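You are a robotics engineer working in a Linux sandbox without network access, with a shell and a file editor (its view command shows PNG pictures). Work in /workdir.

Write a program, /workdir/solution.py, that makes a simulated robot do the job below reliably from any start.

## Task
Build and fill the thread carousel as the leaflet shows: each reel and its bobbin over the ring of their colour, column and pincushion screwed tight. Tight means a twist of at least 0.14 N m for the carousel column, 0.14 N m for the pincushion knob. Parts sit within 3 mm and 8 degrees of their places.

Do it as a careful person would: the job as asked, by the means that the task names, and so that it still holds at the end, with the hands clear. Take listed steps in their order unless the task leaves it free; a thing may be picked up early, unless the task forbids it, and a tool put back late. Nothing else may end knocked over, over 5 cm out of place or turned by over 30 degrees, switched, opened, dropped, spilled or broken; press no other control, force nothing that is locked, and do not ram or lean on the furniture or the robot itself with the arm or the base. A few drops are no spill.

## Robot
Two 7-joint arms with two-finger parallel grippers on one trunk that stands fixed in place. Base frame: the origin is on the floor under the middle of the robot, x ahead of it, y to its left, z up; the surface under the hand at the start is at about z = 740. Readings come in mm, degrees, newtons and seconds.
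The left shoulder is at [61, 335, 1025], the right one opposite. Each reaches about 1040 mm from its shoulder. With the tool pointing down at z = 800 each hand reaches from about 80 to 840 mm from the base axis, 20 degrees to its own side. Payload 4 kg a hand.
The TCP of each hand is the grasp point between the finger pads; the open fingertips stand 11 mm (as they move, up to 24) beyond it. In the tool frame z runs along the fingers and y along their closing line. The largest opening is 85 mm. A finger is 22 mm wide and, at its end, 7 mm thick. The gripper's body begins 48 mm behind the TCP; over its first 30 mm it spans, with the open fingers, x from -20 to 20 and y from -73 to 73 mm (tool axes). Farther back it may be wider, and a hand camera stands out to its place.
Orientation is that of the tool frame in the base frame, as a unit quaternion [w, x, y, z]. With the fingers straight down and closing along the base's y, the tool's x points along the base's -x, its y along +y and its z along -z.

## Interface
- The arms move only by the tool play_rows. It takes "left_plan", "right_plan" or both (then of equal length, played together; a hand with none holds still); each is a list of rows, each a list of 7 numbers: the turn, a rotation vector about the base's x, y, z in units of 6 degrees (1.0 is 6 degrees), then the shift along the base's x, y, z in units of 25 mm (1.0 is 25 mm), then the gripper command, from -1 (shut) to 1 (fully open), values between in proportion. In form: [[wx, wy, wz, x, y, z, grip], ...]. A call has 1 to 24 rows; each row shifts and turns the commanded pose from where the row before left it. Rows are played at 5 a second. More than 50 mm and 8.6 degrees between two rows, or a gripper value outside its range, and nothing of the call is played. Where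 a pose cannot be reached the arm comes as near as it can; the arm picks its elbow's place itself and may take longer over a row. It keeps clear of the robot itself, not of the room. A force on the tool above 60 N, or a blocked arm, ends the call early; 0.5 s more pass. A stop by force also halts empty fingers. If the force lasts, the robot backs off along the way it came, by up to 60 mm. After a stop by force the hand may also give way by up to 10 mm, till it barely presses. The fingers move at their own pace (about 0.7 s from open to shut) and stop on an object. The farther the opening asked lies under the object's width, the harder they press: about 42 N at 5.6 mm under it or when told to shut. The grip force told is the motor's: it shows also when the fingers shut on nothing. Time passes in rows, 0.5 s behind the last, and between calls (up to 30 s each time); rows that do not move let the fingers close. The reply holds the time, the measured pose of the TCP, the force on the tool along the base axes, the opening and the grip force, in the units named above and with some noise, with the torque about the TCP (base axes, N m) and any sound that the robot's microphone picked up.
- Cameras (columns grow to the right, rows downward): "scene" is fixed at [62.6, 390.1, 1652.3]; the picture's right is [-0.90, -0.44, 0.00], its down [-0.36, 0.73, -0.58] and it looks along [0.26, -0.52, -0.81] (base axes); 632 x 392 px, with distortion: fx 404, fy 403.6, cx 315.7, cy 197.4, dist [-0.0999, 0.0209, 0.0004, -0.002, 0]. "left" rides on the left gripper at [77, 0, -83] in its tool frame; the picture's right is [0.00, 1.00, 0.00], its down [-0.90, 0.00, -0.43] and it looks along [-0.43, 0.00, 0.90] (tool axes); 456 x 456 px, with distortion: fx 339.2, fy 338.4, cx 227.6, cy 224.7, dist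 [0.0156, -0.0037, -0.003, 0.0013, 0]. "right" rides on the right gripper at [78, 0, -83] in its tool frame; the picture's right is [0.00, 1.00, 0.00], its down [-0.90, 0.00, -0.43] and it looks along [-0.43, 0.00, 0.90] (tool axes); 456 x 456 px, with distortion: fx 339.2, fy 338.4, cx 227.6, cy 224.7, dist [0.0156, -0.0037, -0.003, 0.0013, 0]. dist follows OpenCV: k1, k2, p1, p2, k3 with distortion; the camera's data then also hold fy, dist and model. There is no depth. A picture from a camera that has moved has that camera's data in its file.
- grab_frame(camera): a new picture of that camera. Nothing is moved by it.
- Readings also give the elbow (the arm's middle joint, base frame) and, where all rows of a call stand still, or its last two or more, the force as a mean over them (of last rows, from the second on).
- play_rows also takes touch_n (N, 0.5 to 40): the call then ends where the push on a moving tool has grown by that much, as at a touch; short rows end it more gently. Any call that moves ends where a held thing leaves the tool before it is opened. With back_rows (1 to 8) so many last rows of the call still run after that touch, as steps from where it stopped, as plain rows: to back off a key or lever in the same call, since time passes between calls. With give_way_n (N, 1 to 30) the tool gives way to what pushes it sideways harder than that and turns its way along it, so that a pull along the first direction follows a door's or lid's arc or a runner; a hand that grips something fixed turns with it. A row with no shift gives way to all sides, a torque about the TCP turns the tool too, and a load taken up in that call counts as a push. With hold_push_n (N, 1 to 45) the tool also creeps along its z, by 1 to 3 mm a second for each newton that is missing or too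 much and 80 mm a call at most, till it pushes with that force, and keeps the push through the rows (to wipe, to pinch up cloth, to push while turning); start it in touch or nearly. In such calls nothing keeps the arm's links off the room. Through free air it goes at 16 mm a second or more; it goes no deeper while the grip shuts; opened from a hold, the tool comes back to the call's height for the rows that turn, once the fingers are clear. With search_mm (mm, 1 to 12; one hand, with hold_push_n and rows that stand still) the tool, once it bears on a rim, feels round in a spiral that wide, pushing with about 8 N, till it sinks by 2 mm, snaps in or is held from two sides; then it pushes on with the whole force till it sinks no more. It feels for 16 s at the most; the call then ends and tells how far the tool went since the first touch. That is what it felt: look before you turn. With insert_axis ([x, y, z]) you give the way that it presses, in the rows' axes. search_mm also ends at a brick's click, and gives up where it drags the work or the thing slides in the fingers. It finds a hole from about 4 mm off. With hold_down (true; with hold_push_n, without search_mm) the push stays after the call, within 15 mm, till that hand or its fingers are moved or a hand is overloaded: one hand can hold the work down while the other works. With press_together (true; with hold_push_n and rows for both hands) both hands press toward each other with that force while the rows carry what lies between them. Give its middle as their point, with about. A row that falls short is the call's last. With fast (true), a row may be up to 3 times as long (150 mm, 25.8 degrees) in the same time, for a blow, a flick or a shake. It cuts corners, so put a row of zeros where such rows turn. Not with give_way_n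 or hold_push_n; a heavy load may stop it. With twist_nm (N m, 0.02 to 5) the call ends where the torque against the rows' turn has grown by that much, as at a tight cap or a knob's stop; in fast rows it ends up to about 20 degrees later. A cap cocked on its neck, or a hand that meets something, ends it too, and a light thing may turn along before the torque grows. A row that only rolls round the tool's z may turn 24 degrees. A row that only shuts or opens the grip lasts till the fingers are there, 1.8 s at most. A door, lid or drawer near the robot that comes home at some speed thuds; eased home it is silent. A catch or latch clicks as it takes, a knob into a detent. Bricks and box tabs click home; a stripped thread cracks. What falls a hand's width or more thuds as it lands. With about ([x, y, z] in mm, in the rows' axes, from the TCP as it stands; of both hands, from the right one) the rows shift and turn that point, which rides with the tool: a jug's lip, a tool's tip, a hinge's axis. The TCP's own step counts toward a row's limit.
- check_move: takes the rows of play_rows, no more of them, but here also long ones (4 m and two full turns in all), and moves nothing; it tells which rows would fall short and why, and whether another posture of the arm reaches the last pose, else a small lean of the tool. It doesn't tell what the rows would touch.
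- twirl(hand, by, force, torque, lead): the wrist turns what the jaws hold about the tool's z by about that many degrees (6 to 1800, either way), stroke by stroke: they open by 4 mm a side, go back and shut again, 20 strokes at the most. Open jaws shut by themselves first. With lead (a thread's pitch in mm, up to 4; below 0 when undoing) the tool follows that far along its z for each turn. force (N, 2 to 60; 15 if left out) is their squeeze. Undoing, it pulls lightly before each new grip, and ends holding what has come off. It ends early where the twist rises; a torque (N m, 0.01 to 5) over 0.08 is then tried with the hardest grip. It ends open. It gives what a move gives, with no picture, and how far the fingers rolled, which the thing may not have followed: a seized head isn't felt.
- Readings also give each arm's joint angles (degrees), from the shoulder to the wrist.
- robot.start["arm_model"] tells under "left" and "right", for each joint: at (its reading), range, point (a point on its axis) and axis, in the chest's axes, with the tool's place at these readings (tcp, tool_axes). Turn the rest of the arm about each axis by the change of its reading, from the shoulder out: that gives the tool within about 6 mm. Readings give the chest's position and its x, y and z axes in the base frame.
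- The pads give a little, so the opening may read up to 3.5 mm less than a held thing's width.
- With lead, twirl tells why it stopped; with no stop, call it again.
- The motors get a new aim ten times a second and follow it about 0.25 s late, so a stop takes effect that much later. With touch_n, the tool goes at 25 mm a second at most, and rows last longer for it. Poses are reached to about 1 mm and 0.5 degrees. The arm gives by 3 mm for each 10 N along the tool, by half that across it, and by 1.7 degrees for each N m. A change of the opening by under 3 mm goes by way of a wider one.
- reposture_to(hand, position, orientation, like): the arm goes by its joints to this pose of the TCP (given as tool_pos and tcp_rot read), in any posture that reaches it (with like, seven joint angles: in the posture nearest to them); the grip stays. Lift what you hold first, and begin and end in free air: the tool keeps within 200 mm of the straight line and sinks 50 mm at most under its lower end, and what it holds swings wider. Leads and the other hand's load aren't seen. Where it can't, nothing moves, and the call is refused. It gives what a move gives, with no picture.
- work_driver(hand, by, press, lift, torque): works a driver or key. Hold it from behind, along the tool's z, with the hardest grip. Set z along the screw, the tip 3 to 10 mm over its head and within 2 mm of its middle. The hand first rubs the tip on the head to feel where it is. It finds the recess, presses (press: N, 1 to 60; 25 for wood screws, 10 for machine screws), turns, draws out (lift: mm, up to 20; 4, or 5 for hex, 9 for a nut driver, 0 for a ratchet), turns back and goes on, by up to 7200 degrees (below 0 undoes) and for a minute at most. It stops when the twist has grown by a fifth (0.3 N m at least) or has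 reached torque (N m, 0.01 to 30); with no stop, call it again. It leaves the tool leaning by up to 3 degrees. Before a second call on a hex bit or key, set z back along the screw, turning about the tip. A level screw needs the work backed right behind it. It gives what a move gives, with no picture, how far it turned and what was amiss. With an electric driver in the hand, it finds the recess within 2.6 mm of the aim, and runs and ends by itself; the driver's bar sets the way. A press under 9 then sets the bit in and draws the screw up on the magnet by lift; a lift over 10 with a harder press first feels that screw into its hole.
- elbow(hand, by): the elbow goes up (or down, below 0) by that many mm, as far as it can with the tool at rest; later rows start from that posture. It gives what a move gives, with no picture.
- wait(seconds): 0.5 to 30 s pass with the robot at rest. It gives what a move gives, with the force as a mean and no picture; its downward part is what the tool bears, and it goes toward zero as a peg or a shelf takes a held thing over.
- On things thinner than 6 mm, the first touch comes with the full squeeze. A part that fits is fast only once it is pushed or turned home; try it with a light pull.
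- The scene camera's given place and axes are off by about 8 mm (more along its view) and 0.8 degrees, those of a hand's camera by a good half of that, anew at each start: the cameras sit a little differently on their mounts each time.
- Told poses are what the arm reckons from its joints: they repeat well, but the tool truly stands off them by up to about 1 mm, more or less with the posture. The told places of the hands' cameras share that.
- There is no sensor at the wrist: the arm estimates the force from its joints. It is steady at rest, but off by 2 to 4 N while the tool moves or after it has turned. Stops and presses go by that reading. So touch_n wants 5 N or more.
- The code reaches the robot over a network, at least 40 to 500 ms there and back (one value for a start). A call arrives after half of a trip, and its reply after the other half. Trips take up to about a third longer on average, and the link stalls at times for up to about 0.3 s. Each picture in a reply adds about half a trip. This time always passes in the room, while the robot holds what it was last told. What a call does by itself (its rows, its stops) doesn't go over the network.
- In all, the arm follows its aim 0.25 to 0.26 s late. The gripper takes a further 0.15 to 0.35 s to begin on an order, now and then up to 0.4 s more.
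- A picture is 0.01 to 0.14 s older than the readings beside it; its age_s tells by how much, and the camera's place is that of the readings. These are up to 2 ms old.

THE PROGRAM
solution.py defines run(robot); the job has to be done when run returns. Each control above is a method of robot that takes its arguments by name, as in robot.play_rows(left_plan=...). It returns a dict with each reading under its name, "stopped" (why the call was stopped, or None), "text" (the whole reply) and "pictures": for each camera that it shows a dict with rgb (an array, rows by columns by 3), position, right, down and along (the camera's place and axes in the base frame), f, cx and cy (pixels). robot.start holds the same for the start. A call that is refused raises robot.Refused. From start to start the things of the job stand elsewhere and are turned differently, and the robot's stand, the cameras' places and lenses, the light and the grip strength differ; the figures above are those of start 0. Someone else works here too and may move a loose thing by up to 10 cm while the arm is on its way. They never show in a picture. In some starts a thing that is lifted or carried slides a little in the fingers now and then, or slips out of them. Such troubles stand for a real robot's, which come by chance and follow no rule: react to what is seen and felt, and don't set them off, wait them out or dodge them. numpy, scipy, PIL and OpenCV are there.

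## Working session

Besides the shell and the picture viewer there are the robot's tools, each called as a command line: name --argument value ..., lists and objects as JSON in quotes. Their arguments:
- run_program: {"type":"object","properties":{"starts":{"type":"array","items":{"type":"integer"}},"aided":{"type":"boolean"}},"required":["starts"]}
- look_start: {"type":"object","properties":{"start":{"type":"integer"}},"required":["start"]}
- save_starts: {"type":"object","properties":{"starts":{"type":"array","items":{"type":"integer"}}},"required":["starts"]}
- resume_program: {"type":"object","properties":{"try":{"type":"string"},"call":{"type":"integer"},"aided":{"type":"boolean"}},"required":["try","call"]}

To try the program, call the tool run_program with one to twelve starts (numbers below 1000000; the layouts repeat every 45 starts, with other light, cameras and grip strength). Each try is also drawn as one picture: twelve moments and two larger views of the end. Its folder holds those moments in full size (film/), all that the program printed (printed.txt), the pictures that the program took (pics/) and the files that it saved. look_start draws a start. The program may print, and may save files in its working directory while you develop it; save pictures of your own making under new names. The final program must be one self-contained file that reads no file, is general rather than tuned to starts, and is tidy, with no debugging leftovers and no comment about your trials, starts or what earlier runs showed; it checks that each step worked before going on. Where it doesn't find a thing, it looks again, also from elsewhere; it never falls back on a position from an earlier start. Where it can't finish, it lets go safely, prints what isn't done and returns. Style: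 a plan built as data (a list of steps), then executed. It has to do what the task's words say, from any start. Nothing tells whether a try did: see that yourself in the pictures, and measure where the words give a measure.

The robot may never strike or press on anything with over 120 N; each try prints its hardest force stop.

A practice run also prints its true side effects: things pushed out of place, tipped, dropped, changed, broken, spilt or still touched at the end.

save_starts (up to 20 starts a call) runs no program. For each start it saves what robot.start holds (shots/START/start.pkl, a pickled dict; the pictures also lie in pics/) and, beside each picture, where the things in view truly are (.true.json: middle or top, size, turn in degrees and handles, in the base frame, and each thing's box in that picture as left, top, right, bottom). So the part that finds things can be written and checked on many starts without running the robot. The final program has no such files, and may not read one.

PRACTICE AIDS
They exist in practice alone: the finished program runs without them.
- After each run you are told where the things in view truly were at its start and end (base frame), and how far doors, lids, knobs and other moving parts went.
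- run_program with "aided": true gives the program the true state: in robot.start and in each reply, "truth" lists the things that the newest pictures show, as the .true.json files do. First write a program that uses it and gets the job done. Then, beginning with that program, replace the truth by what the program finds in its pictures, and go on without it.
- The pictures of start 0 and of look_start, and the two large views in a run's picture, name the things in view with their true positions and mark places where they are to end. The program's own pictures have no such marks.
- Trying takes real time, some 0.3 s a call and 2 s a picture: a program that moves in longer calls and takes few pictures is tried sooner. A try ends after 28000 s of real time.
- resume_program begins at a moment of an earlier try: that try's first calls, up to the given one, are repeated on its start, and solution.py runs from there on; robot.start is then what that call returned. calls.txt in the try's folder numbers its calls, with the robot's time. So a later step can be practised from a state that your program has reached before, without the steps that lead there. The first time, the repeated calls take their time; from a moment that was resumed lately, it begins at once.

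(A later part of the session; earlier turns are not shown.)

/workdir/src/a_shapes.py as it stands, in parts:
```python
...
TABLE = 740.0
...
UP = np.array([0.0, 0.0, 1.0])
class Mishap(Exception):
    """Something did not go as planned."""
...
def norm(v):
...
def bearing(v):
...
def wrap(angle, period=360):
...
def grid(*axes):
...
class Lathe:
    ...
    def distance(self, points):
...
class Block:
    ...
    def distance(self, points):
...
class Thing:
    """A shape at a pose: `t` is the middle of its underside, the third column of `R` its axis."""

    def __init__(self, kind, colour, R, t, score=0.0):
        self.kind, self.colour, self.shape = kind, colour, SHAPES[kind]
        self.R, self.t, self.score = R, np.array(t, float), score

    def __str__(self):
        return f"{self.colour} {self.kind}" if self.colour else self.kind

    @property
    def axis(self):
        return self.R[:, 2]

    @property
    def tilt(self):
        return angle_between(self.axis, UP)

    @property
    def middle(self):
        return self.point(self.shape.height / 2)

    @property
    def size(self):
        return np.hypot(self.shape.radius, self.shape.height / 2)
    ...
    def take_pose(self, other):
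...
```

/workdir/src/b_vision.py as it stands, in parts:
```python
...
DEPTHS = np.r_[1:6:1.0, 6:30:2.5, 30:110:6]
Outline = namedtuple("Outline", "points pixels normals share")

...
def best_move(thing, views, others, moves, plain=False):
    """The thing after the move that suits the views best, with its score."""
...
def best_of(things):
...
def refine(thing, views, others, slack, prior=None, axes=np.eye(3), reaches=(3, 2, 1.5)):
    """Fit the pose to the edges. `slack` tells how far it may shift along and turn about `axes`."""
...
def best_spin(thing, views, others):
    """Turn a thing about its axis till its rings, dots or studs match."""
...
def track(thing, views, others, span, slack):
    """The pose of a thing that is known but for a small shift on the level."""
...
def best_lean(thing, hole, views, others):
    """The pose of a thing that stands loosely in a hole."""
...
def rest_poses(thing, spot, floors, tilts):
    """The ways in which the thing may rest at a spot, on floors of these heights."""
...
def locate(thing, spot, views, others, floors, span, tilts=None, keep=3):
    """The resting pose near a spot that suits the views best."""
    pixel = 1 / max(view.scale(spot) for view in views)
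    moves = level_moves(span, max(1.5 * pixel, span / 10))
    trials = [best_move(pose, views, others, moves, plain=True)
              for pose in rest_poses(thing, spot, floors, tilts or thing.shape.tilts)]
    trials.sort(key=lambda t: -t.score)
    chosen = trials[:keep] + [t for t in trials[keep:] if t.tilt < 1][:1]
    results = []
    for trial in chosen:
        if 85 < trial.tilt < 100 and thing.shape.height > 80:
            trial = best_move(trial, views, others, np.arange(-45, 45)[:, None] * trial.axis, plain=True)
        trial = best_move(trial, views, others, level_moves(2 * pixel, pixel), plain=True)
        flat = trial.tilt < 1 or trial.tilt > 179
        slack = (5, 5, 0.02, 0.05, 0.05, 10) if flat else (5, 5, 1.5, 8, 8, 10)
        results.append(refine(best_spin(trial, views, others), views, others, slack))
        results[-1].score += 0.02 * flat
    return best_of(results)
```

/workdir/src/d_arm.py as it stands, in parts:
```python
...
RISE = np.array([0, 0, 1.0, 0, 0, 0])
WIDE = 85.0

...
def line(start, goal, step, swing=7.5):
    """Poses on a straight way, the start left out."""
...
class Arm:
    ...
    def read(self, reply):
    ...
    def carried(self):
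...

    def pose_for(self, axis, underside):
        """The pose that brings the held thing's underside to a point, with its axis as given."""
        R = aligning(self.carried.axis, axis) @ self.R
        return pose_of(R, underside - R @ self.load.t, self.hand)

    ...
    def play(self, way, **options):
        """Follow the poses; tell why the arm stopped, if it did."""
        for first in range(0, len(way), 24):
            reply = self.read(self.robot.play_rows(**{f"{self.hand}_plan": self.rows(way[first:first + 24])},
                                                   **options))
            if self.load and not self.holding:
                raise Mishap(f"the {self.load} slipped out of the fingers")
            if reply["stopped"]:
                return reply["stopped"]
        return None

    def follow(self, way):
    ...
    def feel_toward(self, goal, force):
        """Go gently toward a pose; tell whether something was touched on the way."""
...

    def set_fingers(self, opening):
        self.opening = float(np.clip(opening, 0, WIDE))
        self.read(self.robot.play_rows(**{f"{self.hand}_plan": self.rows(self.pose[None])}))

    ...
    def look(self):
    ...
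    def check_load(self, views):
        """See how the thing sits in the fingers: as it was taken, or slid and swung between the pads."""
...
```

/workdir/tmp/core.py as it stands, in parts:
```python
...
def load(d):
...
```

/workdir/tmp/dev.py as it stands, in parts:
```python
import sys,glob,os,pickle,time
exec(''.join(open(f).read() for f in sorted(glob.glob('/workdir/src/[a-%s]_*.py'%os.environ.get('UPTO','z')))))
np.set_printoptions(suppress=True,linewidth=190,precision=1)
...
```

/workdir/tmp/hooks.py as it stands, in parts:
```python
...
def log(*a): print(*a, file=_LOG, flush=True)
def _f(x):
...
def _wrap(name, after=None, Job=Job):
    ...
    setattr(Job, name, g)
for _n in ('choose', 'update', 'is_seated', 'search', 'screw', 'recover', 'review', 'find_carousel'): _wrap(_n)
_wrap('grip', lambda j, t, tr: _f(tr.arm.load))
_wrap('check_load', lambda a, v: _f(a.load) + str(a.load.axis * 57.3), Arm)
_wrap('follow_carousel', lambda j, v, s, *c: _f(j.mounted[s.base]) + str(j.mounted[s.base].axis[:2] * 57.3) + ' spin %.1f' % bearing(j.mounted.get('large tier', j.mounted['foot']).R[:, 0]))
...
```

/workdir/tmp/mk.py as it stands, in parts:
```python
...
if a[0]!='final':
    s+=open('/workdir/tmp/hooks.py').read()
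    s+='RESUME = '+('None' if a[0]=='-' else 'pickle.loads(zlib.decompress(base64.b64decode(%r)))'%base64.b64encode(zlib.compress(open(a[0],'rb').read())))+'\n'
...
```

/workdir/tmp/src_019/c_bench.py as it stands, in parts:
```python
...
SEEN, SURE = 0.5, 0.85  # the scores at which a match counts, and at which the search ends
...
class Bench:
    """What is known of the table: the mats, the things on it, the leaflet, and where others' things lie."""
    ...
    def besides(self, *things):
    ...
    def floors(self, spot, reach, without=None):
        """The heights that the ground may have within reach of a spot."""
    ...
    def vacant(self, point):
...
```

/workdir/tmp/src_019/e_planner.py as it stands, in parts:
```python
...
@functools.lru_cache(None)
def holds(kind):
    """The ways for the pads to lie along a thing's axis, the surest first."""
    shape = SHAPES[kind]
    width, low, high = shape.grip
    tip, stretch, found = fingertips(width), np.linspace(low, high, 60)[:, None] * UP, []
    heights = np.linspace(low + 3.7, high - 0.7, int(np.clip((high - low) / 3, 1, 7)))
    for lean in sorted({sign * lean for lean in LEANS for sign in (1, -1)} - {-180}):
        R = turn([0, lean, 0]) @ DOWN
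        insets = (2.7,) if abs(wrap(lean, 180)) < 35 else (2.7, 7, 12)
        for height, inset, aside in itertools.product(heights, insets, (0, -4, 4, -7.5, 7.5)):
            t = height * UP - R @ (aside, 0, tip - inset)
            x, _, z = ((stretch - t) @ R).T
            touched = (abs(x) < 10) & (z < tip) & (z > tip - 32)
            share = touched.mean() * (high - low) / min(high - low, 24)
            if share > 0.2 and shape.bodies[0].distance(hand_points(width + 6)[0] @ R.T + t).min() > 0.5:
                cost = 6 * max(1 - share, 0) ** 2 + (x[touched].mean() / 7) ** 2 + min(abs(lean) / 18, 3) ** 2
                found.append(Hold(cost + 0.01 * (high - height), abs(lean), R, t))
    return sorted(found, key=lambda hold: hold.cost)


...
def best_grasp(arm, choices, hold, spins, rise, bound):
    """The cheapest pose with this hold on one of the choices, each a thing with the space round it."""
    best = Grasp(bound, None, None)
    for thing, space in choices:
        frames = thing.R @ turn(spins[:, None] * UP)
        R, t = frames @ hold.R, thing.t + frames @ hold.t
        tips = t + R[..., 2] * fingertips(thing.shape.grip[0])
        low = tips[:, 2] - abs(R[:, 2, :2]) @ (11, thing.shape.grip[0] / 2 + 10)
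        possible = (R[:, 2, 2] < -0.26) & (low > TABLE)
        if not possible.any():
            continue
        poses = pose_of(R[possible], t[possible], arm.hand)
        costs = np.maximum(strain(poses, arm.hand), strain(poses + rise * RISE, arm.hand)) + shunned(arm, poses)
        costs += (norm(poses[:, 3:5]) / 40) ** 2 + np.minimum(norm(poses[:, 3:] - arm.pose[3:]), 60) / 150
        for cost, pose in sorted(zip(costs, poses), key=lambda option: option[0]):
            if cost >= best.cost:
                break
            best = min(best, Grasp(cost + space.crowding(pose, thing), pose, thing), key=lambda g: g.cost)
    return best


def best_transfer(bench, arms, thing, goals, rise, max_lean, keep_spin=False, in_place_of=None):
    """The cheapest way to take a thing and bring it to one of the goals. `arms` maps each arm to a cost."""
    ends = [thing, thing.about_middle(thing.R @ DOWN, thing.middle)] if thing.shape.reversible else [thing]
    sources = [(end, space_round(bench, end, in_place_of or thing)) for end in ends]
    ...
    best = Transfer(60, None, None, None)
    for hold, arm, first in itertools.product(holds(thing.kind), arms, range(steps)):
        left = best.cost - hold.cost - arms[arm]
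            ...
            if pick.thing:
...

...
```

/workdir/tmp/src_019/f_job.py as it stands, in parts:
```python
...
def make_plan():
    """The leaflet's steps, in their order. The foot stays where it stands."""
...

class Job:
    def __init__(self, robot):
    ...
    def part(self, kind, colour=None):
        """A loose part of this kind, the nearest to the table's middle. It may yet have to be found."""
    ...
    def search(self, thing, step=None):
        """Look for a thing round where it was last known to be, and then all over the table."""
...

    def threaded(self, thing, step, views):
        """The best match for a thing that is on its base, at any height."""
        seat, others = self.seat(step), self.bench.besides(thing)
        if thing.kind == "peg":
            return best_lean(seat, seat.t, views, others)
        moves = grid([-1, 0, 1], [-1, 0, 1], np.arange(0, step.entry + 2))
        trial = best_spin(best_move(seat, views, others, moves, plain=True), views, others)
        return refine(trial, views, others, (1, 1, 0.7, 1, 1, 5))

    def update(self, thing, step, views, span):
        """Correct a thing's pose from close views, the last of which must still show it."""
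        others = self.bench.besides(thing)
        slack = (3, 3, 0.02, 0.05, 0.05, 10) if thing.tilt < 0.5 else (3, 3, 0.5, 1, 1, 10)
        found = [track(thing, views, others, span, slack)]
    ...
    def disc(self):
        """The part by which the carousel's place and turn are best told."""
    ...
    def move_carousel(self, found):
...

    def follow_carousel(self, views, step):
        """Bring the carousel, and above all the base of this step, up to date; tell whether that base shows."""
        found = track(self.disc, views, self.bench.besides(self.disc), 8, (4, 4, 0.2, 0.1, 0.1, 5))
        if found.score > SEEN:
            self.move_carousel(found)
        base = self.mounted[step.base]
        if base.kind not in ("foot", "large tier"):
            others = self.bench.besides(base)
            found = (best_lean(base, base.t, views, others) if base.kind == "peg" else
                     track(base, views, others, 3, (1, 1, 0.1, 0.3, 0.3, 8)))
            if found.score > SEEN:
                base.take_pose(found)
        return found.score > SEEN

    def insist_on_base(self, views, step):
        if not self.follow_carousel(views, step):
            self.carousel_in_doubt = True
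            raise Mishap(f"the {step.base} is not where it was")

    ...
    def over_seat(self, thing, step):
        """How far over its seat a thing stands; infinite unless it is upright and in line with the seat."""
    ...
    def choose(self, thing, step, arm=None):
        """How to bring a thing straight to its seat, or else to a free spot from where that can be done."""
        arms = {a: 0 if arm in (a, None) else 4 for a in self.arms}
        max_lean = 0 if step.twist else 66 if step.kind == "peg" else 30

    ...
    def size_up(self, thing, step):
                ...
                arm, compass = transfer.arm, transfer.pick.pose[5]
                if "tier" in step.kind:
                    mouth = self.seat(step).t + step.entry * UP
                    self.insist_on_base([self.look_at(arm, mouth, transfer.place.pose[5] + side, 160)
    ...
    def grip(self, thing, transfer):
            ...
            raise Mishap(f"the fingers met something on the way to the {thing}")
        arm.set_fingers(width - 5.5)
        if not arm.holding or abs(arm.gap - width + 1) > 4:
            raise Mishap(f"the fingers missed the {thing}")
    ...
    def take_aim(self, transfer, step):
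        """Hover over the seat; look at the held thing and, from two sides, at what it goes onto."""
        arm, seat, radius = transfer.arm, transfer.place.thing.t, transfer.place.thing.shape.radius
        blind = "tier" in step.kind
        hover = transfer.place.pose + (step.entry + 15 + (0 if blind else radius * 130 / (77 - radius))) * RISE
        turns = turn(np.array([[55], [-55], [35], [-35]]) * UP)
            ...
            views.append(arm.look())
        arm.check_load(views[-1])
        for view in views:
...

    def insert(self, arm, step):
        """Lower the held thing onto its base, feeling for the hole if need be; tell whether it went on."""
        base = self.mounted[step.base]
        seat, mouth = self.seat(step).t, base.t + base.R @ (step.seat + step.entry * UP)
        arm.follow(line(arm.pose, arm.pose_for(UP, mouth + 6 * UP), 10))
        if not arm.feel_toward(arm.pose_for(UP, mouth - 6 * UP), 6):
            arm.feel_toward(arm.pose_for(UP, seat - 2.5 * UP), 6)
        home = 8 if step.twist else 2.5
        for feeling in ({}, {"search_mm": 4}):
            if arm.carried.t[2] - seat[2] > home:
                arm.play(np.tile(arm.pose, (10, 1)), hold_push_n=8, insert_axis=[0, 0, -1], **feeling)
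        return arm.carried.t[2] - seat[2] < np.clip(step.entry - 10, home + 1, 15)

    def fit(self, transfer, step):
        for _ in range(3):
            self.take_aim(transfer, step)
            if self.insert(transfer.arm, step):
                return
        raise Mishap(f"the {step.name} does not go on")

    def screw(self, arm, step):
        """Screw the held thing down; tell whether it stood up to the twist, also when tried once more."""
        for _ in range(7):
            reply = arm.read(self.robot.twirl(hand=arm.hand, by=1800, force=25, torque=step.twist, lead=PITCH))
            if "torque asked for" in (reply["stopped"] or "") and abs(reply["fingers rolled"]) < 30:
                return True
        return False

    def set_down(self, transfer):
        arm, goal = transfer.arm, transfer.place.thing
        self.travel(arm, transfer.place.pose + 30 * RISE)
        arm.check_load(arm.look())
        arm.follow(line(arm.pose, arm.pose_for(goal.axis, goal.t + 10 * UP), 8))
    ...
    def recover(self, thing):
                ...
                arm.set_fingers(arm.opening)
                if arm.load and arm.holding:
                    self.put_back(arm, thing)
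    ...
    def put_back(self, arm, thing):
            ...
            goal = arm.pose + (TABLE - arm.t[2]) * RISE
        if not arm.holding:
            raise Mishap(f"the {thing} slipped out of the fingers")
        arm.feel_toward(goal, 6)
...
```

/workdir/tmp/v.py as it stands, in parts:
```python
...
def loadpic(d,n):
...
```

```bash
cd /workdir && cat > tmp/ed.py <<'E'
def sub(p,a,b,n=1):
    s=open(p).read(); assert s.count(a)>=1,(p,a); open(p,'w').write(s.replace(a,b) if n==0 else s.replace(a,b,n))
def between(p,a,b,new):
    s=open(p).read(); i=s.index(a); j=s.index(b,i) if b else len(s); open(p,'w').write(s[:i]+new+s[j:])
A,B,C,D,E,F=('/workdir/src/'+x for x in ('a_shapes.py','b_vision.py','c_bench.py','d_arm.py','e_planner.py','f_job.py'))
H='/workdir/tmp/hooks.py'
E
python3 - <<'E'
exec(open('/workdir/tmp/ed.py').read())
# lying things
between(B,'''        flat = trial.tilt < 1 or trial.tilt > 179''',None,'''        trial = best_spin(trial, views, others)
        if abs(wrap(trial.tilt, 90)) < 1:
            results.append(refine(trial, views, others, ON_LEVEL))
            results[-1].score += 0.02
        if 1 < trial.tilt < 179:
            results.append(refine(trial, views, others, (5, 5, 1.5, 8, 8, 10)))
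    return best_of(results)
''')
sub(B,'Outline = namedtuple','ON_LEVEL = (5, 5, 0.02, 0.05, 0.05, 10)  # the slack of a thing that rests on flat ground\nOutline = namedtuple')
sub(F,'slack = (3, 3, 0.02, 0.05, 0.05, 10) if thing.tilt < 0.5 else','slack = ON_LEVEL if abs(wrap(thing.tilt, 90)) < 0.3 else')
# holding
between(D,'    @property\n    def holding','    def pose_for','''    def holds(self, thing):
        return abs(self.gap - thing.shape.grip[0] + 1) < 4 and self.squeeze > 4

''')
sub(D,'if self.load and not self.holding:','if self.load and not self.holds(self.load):')
sub(F,'''        arm.set_fingers(width - 5.5)
        if not arm.holding or abs(arm.gap - width + 1) > 4:''','''        arm.set_fingers(width - (6 if thing.kind == "thimble" else 14))
        if not arm.holds(thing):''')
sub(F,'if arm.load and arm.holding:','if arm.load and arm.holds(thing):')
sub(F,'        if not arm.holding:\n','        if not arm.holds(thing):\n')
sub(E,'def holds(kind)','def ways_to_hold(kind)'); sub(E,'holds(thing.kind), arms','ways_to_hold(thing.kind), arms')
sub(E,'possible = (R[:, 2, 2] < -0.26) & (low > TABLE)','possible = (R[:, 2, 2] < (0.02 if thing.kind == "peg" else -0.26)) & (low > TABLE)')
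sub(E,'insets = (2.7,) if abs(wrap(lean, 180)) < 35 else (2.7, 7, 12)','insets = (2.7,) if abs(wrap(lean, 180)) < 35 else (2.3, 7, 12)')
sub(F,'66 if step.kind == "peg"','90 if step.kind == "peg"')
between(F,'    def threaded(self','    def update(self','''    def threaded(self, thing, step, views):
        """The best match for a thing that is on its base: at its seat, or stuck above it."""
        seat, others = self.seat(step), self.bench.besides(thing)
        if thing.kind == "peg":
            return best_lean(seat, seat.t, views, others)
        found = []
        for heights in ([0], np.arange(4, step.entry + 2)):
            trial = best_move(seat, views, others, grid(*[np.arange(-2, 2.1)] * 2, heights), plain=True)
            found.append(refine(best_spin(trial, views, others), views, others, (1, 1, 0.3, 1, 1, 5)))
        return found[1] if found[1].score > found[0].score + 0.1 else found[0]

''')
sub(F,'''                if "tier" in step.kind:
                    mouth''','''                if direct and is_blind(transfer):
                    mouth''')
sub(F,'''        blind = "tier" in step.kind
''','''        blind = is_blind(transfer)
''')
sub(F,'''class Job:''','''def is_blind(transfer):
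    """Whether the held thing, or the fingers, will hide the seat from the camera."""
    return "tier" in transfer.place.thing.kind or norm(transfer.place.pose[3:5]) > 35


class Job:''')
sub(F,'arm.check_load(views[-1])','arm.check_load(views)')
sub(F,'arm.check_load(arm.look())','arm.check_load([arm.look()])')
between(F,'    def insert(self','    def screw(self','''    def insert(self, arm, step):
        """Lower the held thing onto its base, feeling for the hole if need be; tell whether it went on."""
        base = self.mounted[step.base]
        seat, mouth = self.seat(step).t, base.t + base.R @ (step.seat + step.entry * UP)
        arm.follow(line(arm.pose, arm.pose_for(UP, mouth + 6 * UP), 10))
        arm.feel_toward(arm.pose_for(UP, seat - 3 * UP), 6)
        for feeling in ({}, {"search_mm": 4}):
            if arm.carried.t[2] - seat[2] > step.home:
                arm.press(np.tile(arm.pose, (10, 1)), 8, **feeling)
        return arm.carried.t[2] - seat[2] < np.clip(step.entry - 10, step.home, 15)

    def catch_thread(self, arm):
        """Give the held thing its first turn, pressing; tell whether it then stands a light pull."""
        arm.press(np.tile(arm.pose, (4, 1)), 5)
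        arm.press(line(arm.pose, arm.pose - 80 * ROLL, 5, 10), 5)
        height = arm.t[2]
        arm.play(line(arm.pose, arm.pose + 7 * RISE, 1.5), touch_n=14)
        if arm.t[2] > height + 1.5:
            return False
        arm.press(np.tile(arm.pose, (4, 1)), 2)
        return True

    def fit(self, transfer, step):
        arm = transfer.arm
        for _ in range(3):
            self.take_aim(transfer, step)
            if self.insert(arm, step) and (not step.twist or self.catch_thread(arm)):
                return
        raise Mishap(f"the {step.name} does not go on")

''')
sub(F,'''            if "torque asked for" in (reply["stopped"] or "") and abs(reply["fingers rolled"]) < 30:
                return True
''','''            if "torque asked for" in (reply["stopped"] or "") and abs(reply["fingers rolled"]) < 30:
                return True
            if arm.gap < arm.load.shape.grip[0] - 8:
                raise Mishap(f"the {step.name} came off")
''')
sub(F,'''    @property
    def colour(self):''','''    @property
    def home(self):
        """How far over its seat the part may stop and yet be rightly in."""
        return 8.5 if self.twist else 0.7 if self.kind == "peg" else 2.5

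    @property
    def colour(self):''')
sub(D,'WIDE = 85.0','ROLL = np.array([0, 0, 0, 0, 0, 1.0])\nWIDE = 85.0')
sub(D,'''    def set_fingers(self''','''    def press(self, way, force, **options):
        self.play(way, hold_push_n=force, insert_axis=[0, 0, -1], **options)

    def set_fingers(self''')
# hooks: truth comparison
sub(H,"_wrap('grip',","""def _tr(spy, t):
    key = {'large tier': 'large', 'small tier': 'small', 'reel': 'cotton reel', 'bobbin': 'steel bobbin'}.get(t.kind, t.kind)
    c = [x for x in spy.truth or [] if key in x['name'] and 'centre' in x and norm(np.array(x['centre']) - t.middle) < 25]
    return ' ERR %s tilt %.0f/%s' % ((t.middle - c[0]['centre']).round(1), t.tilt, c[0]['tilt']) if c else ''
_wrap('catch_thread')
_wrap('grip',""")
sub(H,"_f(a.load) + str(a.load.axis * 57.3), Arm)","_f(a.load) + str(a.load.axis * 57.3) + _tr(a.robot, a.carried), Arm)")
sub(H,"for _n in ('choose', 'update', 'is_seated', 'search',","_wrap('update', lambda j, t, *a: _tr(j.robot, t))\n_wrap('is_seated', lambda j, a, t, s: _tr(j.robot, t))\nfor _n in ('choose', 'search',")
E
cat > tmp/t6.py <<'E'
"""offline: is_seated and follow_carousel on logged pictures"""
import sys; args=sys.argv[1:]
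exec(open('/workdir/tmp/v.py').read().split("if __name__")[0])
import re,time
plan={s.name:s for s in make_plan()}
def job_of(v):
    j=Job.__new__(Job); j.bench=Bench(); j.bench.things=v.things; j.bench.mats=v.mats; j.mounted=v.mounted; return j
for d in args:
    L=open(d+'/log.txt').read().split('\n'); out=[]
    for i,l in enumerate(L):
        m=re.match(r'  follow_carousel \(\(([v\d, ]+)\), ([\w ]+)\)',l)
        if not m: continue
        vs=[loadpic(d,int(n)) for n in re.findall(r'\d+',m[1])]; j=job_of(vs[-1]); st=plan[m[2]]
        ok=j.follow_carousel(vs,st)
        if L[i+1].startswith('  is_seated'):
            t=j.bench.things[-1]; f=j.threaded(t,st,vs); out.append('%s z%+.1f s%.2f'%(m[2][-6:],j.over_seat(f,st),f.score))
        elif 'peg' in st.base: out.append('[%s %.2f]'%(ok,j.mounted[st.base].score))
    print(d,' | '.join(out),flush=True)
E
cat tmp/dev.py | head -20; python3 tmp/t6.py runs/019_start* runs/017_start0
```

```text
import sys,glob,os,pickle,time
exec(''.join(open(f).read() for f in sorted(glob.glob('/workdir/src/[a-%s]_*.py'%os.environ.get('UPTO','z')))))
np.set_printoptions(suppress=True,linewidth=190,precision=1)
def loadrun(d):
    V=[];T={}
    for f in sorted(glob.glob(d+'/[0-9]*.pkl'),key=lambda f:int(os.path.basename(f)[:-4])):
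        r=pickle.load(open(f,'rb'))
        for h,p in r['pictures'].items():
            v=View(p,r['last'][h+'_tool_pos'],r['last'][h+'_finger_gap']);v.hand=h;v.tag=r.get('tag');v.raw=p['rgb'];V.append(v)
        tr=r.get('truth',[]); tr=tr['things'] if isinstance(tr,dict) else tr
        for t in tr: T[t['name'],tuple(np.round(np.array(t['centre'])/8))]=t
    cal={}
    for h in ('right','left'):
        W=[v for v in V if v.hand==h]; cal[h]=e,w=calibrate([v for v in W if v.boxes[0,0,1]>40][:10])
        for v in W: v.mount(e); v.read_colours(w)
    return V,list(T.values()),cal
def crop(view,things,others=(),size=200,c=None,half=None):
    t=things[0]; c=view.project(t.middle if c is None else c); h=half or (t.size+6)*view.scale(t.middle); k=size/2/h
    im=cv2.warpAffine(view.rgb[:,:,::-1].astype(np.uint8),np.array([[k,0,(h-c[0])*k],[0,k,(h-c[1])*k]]),(size,size),flags=cv2.INTER_CUBIC)
    for t,col in zip(things,[(255,0,255),(0,255,0),(255,255,0)]*9):
runs/019_start2 washer z-0.0 s1.08 | e tier z+0.2 s0.90 | column z+0.0 s0.63 | column z+0.0 s0.71 | column z+0.0 s0.75 | column z+0.0 s0.70 | en peg z+0.0 s0.74 | ue peg z+0.0 s0.55 | ed peg z+0.0 s0.70 | ow peg z+0.0 s0.70 | [True 0.73] | [True 0.74] | n reel z-0.1 s0.77 | [True 0.82] | e reel z+0.0 s0.86 | [True 0.71] | d reel z-0.1 s0.86 | [True 0.74] | w reel z-0.1 s0.70 | [True 0.56] | [True 0.60] | [True 0.62] | [True 0.64] | [True 0.60] | [True 0.65] | [False 0.00] | [True 0.60] | [True 0.66] | [True 0.67] | bobbin z-0.1 s0.93
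runs/019_start3 washer z+0.0 s1.14 | e tier z-0.0 s0.96 | column z+0.0 s0.67 | column z+0.0 s0.67 | en peg z+0.0 s0.24
runs/019_start7 washer z-0.1 s1.10 | e tier z-0.1 s1.04 | column z-0.0 s0.66 | en peg z+0.0 s0.77 | ue peg z+0.0 s0.79 | ed peg z+0.0 s0.83 | ow peg z+0.0 s0.85 | [True 0.89] | n reel z+0.0 s0.85 | [True 0.82] | e reel z-0.1 s0.87 | [True 0.93] | d reel z-0.1 s0.89 | [True 0.82] | w reel z-0.1 s0.76 | [True 0.75] | bobbin z-0.1 s0.87 | [True 0.69] | bobbin z+0.0 s1.01 | [True 0.75] | bobbin z-0.1 s0.97 | [True 0.72] | bobbin z-0.0 s0.87 | l tier z-0.4 s0.76 | knob z-0.3 s0.94 | himble z-0.0 s1.05 | himble z-0.0 s1.04 | himble z-0.0 s0.87
runs/019_start9 washer z+0.1 s1.07 | e tier z+0.6 s1.02 | column z+0.0 s0.78 | en peg z+0.0 s0.89 | ue peg z+0.0 s0.81 | ed peg z+0.0 s0.83 | ow peg z+0.0 s0.88 | [True 0.93] | n reel z+0.0 s0.87 | [True 0.72] | e reel z-0.2 s0.87 | [True 0.80] | d reel z-0.1 s0.93 | [True 0.90] | w reel z-0.1 s0.81 | [True 0.73] | bobbin z-0.1 s0.89 | [True 0.69] | bobbin z-0.1 s0.86 | [True 0.67] | bobbin z-0.1 s0.90 | [True 0.73] | bobbin z-0.1 s0.89 | l tier z-0.3 s0.78 | knob z+0.0 s0.08
runs/017_start0 knob z-0.1 s0.86 | himble z+0.1 s1.03 | himble z+0.0 s0.84 | himble z-0.0 s0.83
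```

```bash
cd /workdir && python3 - <<'E'
exec(open('/workdir/tmp/ed.py').read())
between(F,'    def follow_carousel','    def insist_on_base','''    def follow_carousel(self, views, step):
        """Bring the carousel, and above all the base of this step, up to date; tell whether it is where it was."""
        found = track(self.disc, views, self.bench.besides(self.disc), 8, (4, 4, 0.2, 0.1, 0.1, 5))
        if found.score > SEEN:
            self.move_carousel(found)
        base = self.mounted[step.base]
        if base.kind in ("foot", "large tier"):
            return found.score > SEEN
        others = self.bench.besides(base)
        upper = (best_lean(base, base.t, views, others) if base.kind == "peg" else
                 track(base, views, others, 3, (1, 1, 0.1, 0.3, 0.3, 8)))
        if upper.score > SEEN - 0.05:
            base.take_pose(upper)
        return (upper if base.kind == "small tier" else found).score > SEEN

''')
sub(F,'f"the {step.base} is not where it was"','"the carousel is not where it was"')
E
cat > tmp/t7.py <<'E'
"""offline: plans for dropped things"""
import sys; args=sys.argv[1:]
exec(open('/workdir/tmp/v.py').read().split("if __name__")[0])
import re,time
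plan={s.name:s for s in make_plan()}
class R:
    Refused=KeyError
    start={f'{h}_{k}':v for h,y in (('left',502),('right',-502)) for k,v in dict(tcp_rot=[0,1,0,0],tool_pos=[330,y,1040],finger_gap=85,grasp_force=0).items()}
def job_of(f):
    d=pickle.load(open(f,'rb')); j=Job(R); b=j.bench
    b.mats=[Thing(*t) for t in d['mats']]; b.things=[Thing(*t) for t in d['things']]; b.leaflet=d['leaflet']; b.foreign=d['foreign']; b.mounds=d['mounds']*1.0
    j.mounted={k:b.things[i] for k,i in d['mounted'].items()}; return j
def show(tr,direct): return '%s %s c%.0f pick %s place %s'%(tr.arm.hand[0],'direct' if direct else 'staged',tr.cost,tr.pick.pose.round().astype(int),tr.place.pose.round().astype(int)[2:])
def state_for(d,name):
    return f"{d}/state_{re.search('== '+name+r' after call (\d+)',open(d+'/log.txt').read())[1]}.pk"
if __name__=='__main__' and sys.argv[0].endswith('t7.py'):
    rng=np.random.default_rng(int(args[4]) if args[4:] else 0)
    for d in args[2].split(','):
      for k in range(int(args[3])):
        j=job_of(state_for(d,args[0])); st=plan[args[0]]; t=j.part(st.kind,st.colour)
        for _ in range(999):
            spot=(t.t+j.disc.t)/2+np.r_[rng.uniform(-120,120,2),0]; spot[2]=750; fl=j.bench.floors(spot,t.size,t)
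            ps=list(rest_poses(t,spot,fl[:1],[int(args[1])])); p=ps[rng.integers(len(ps))]
            pts=p.shape.bodies[0].skin[0]@p.R.T+p.t
            if len(fl)==1 and fl[0]<750 and min(o.distance(pts).min() for o in j.bench.besides(t))>2 and j.bench.vacant(spot+30*UP): break
        t.take_pose(p); t0=time.time()
        try: print(t.middle.round(),round(bearing(t.axis)),show(*j.choose(t,st)),'%.1fs'%(time.time()-t0),flush=True)
        except Mishap as e: print(t.middle.round(),round(bearing(t.axis)),e,'%.1fs'%(time.time()-t0),flush=True)
E
python3 tmp/t7.py "green peg" 90 runs/019_start3,runs/019_start9,runs/019_start2 5
```

```text
[610. -31. 743.] 179 r direct c15 pick [581 -30 765   0   0  -1] place [839 -45 -78 150] 1.0s
[ 398. -147.  751.] 0 r direct c15 pick [ 369 -147  773    0    0    0] place [839 -45 -78 150] 3.5s
[620. -57. 743.] 77 r direct c15 pick [614 -85 765   0   0  77] place [839 -45 -78 150] 0.7s
[619. -66. 743.] 179 r direct c15 pick [590 -65 765   0   0  -1] place [839 -45 -78 150] 0.7s
[614.  56. 743.] 161 r direct c15 pick [586  65 765   0   0 -19] place [839 -45 -78 150] 0.7s
[757. 122. 743.] 0 l direct c43 pick [721 122 765   0   0   0] place [847 -90   0  90] 0.6s
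[763.  84. 743.] 179 l direct c45 pick [727  85 765   0   0  -1] place [847 -90   0  90] 0.5s
[784.  73. 743.] 89 there is no way to take the peg 0.8s
[772.  66. 743.] 173 l direct c33 pick [728  72 765   0   0  -7] place [855 -90   0  90] 0.4s
[784.  28. 743.] 137 there is no way to take the peg 0.8s
[ 592. -177.  752.] 18 r direct c17 pick [ 565 -186  774    0    0   18] place [840 -23 -87 165] 3.4s
[730.  25. 743.] 0 l direct c23 pick [686  25 765   0   0   0] place [ 855   45  -78 -150] 0.4s
[ 588. -160.  752.] 83 r direct c18 pick [ 592 -131  774    0    0  -97] place [840 -23 -87 165] 4.6s
[707.  12. 743.] 6 l direct c17 pick [678   9 765   0   0   6] place [ 840   23  -87 -165] 0.6s
[692. -37. 743.] 161 r direct c18 pick [665 -27 765   0   0 -19] place [839 -23 -87 165] 0.6s
```

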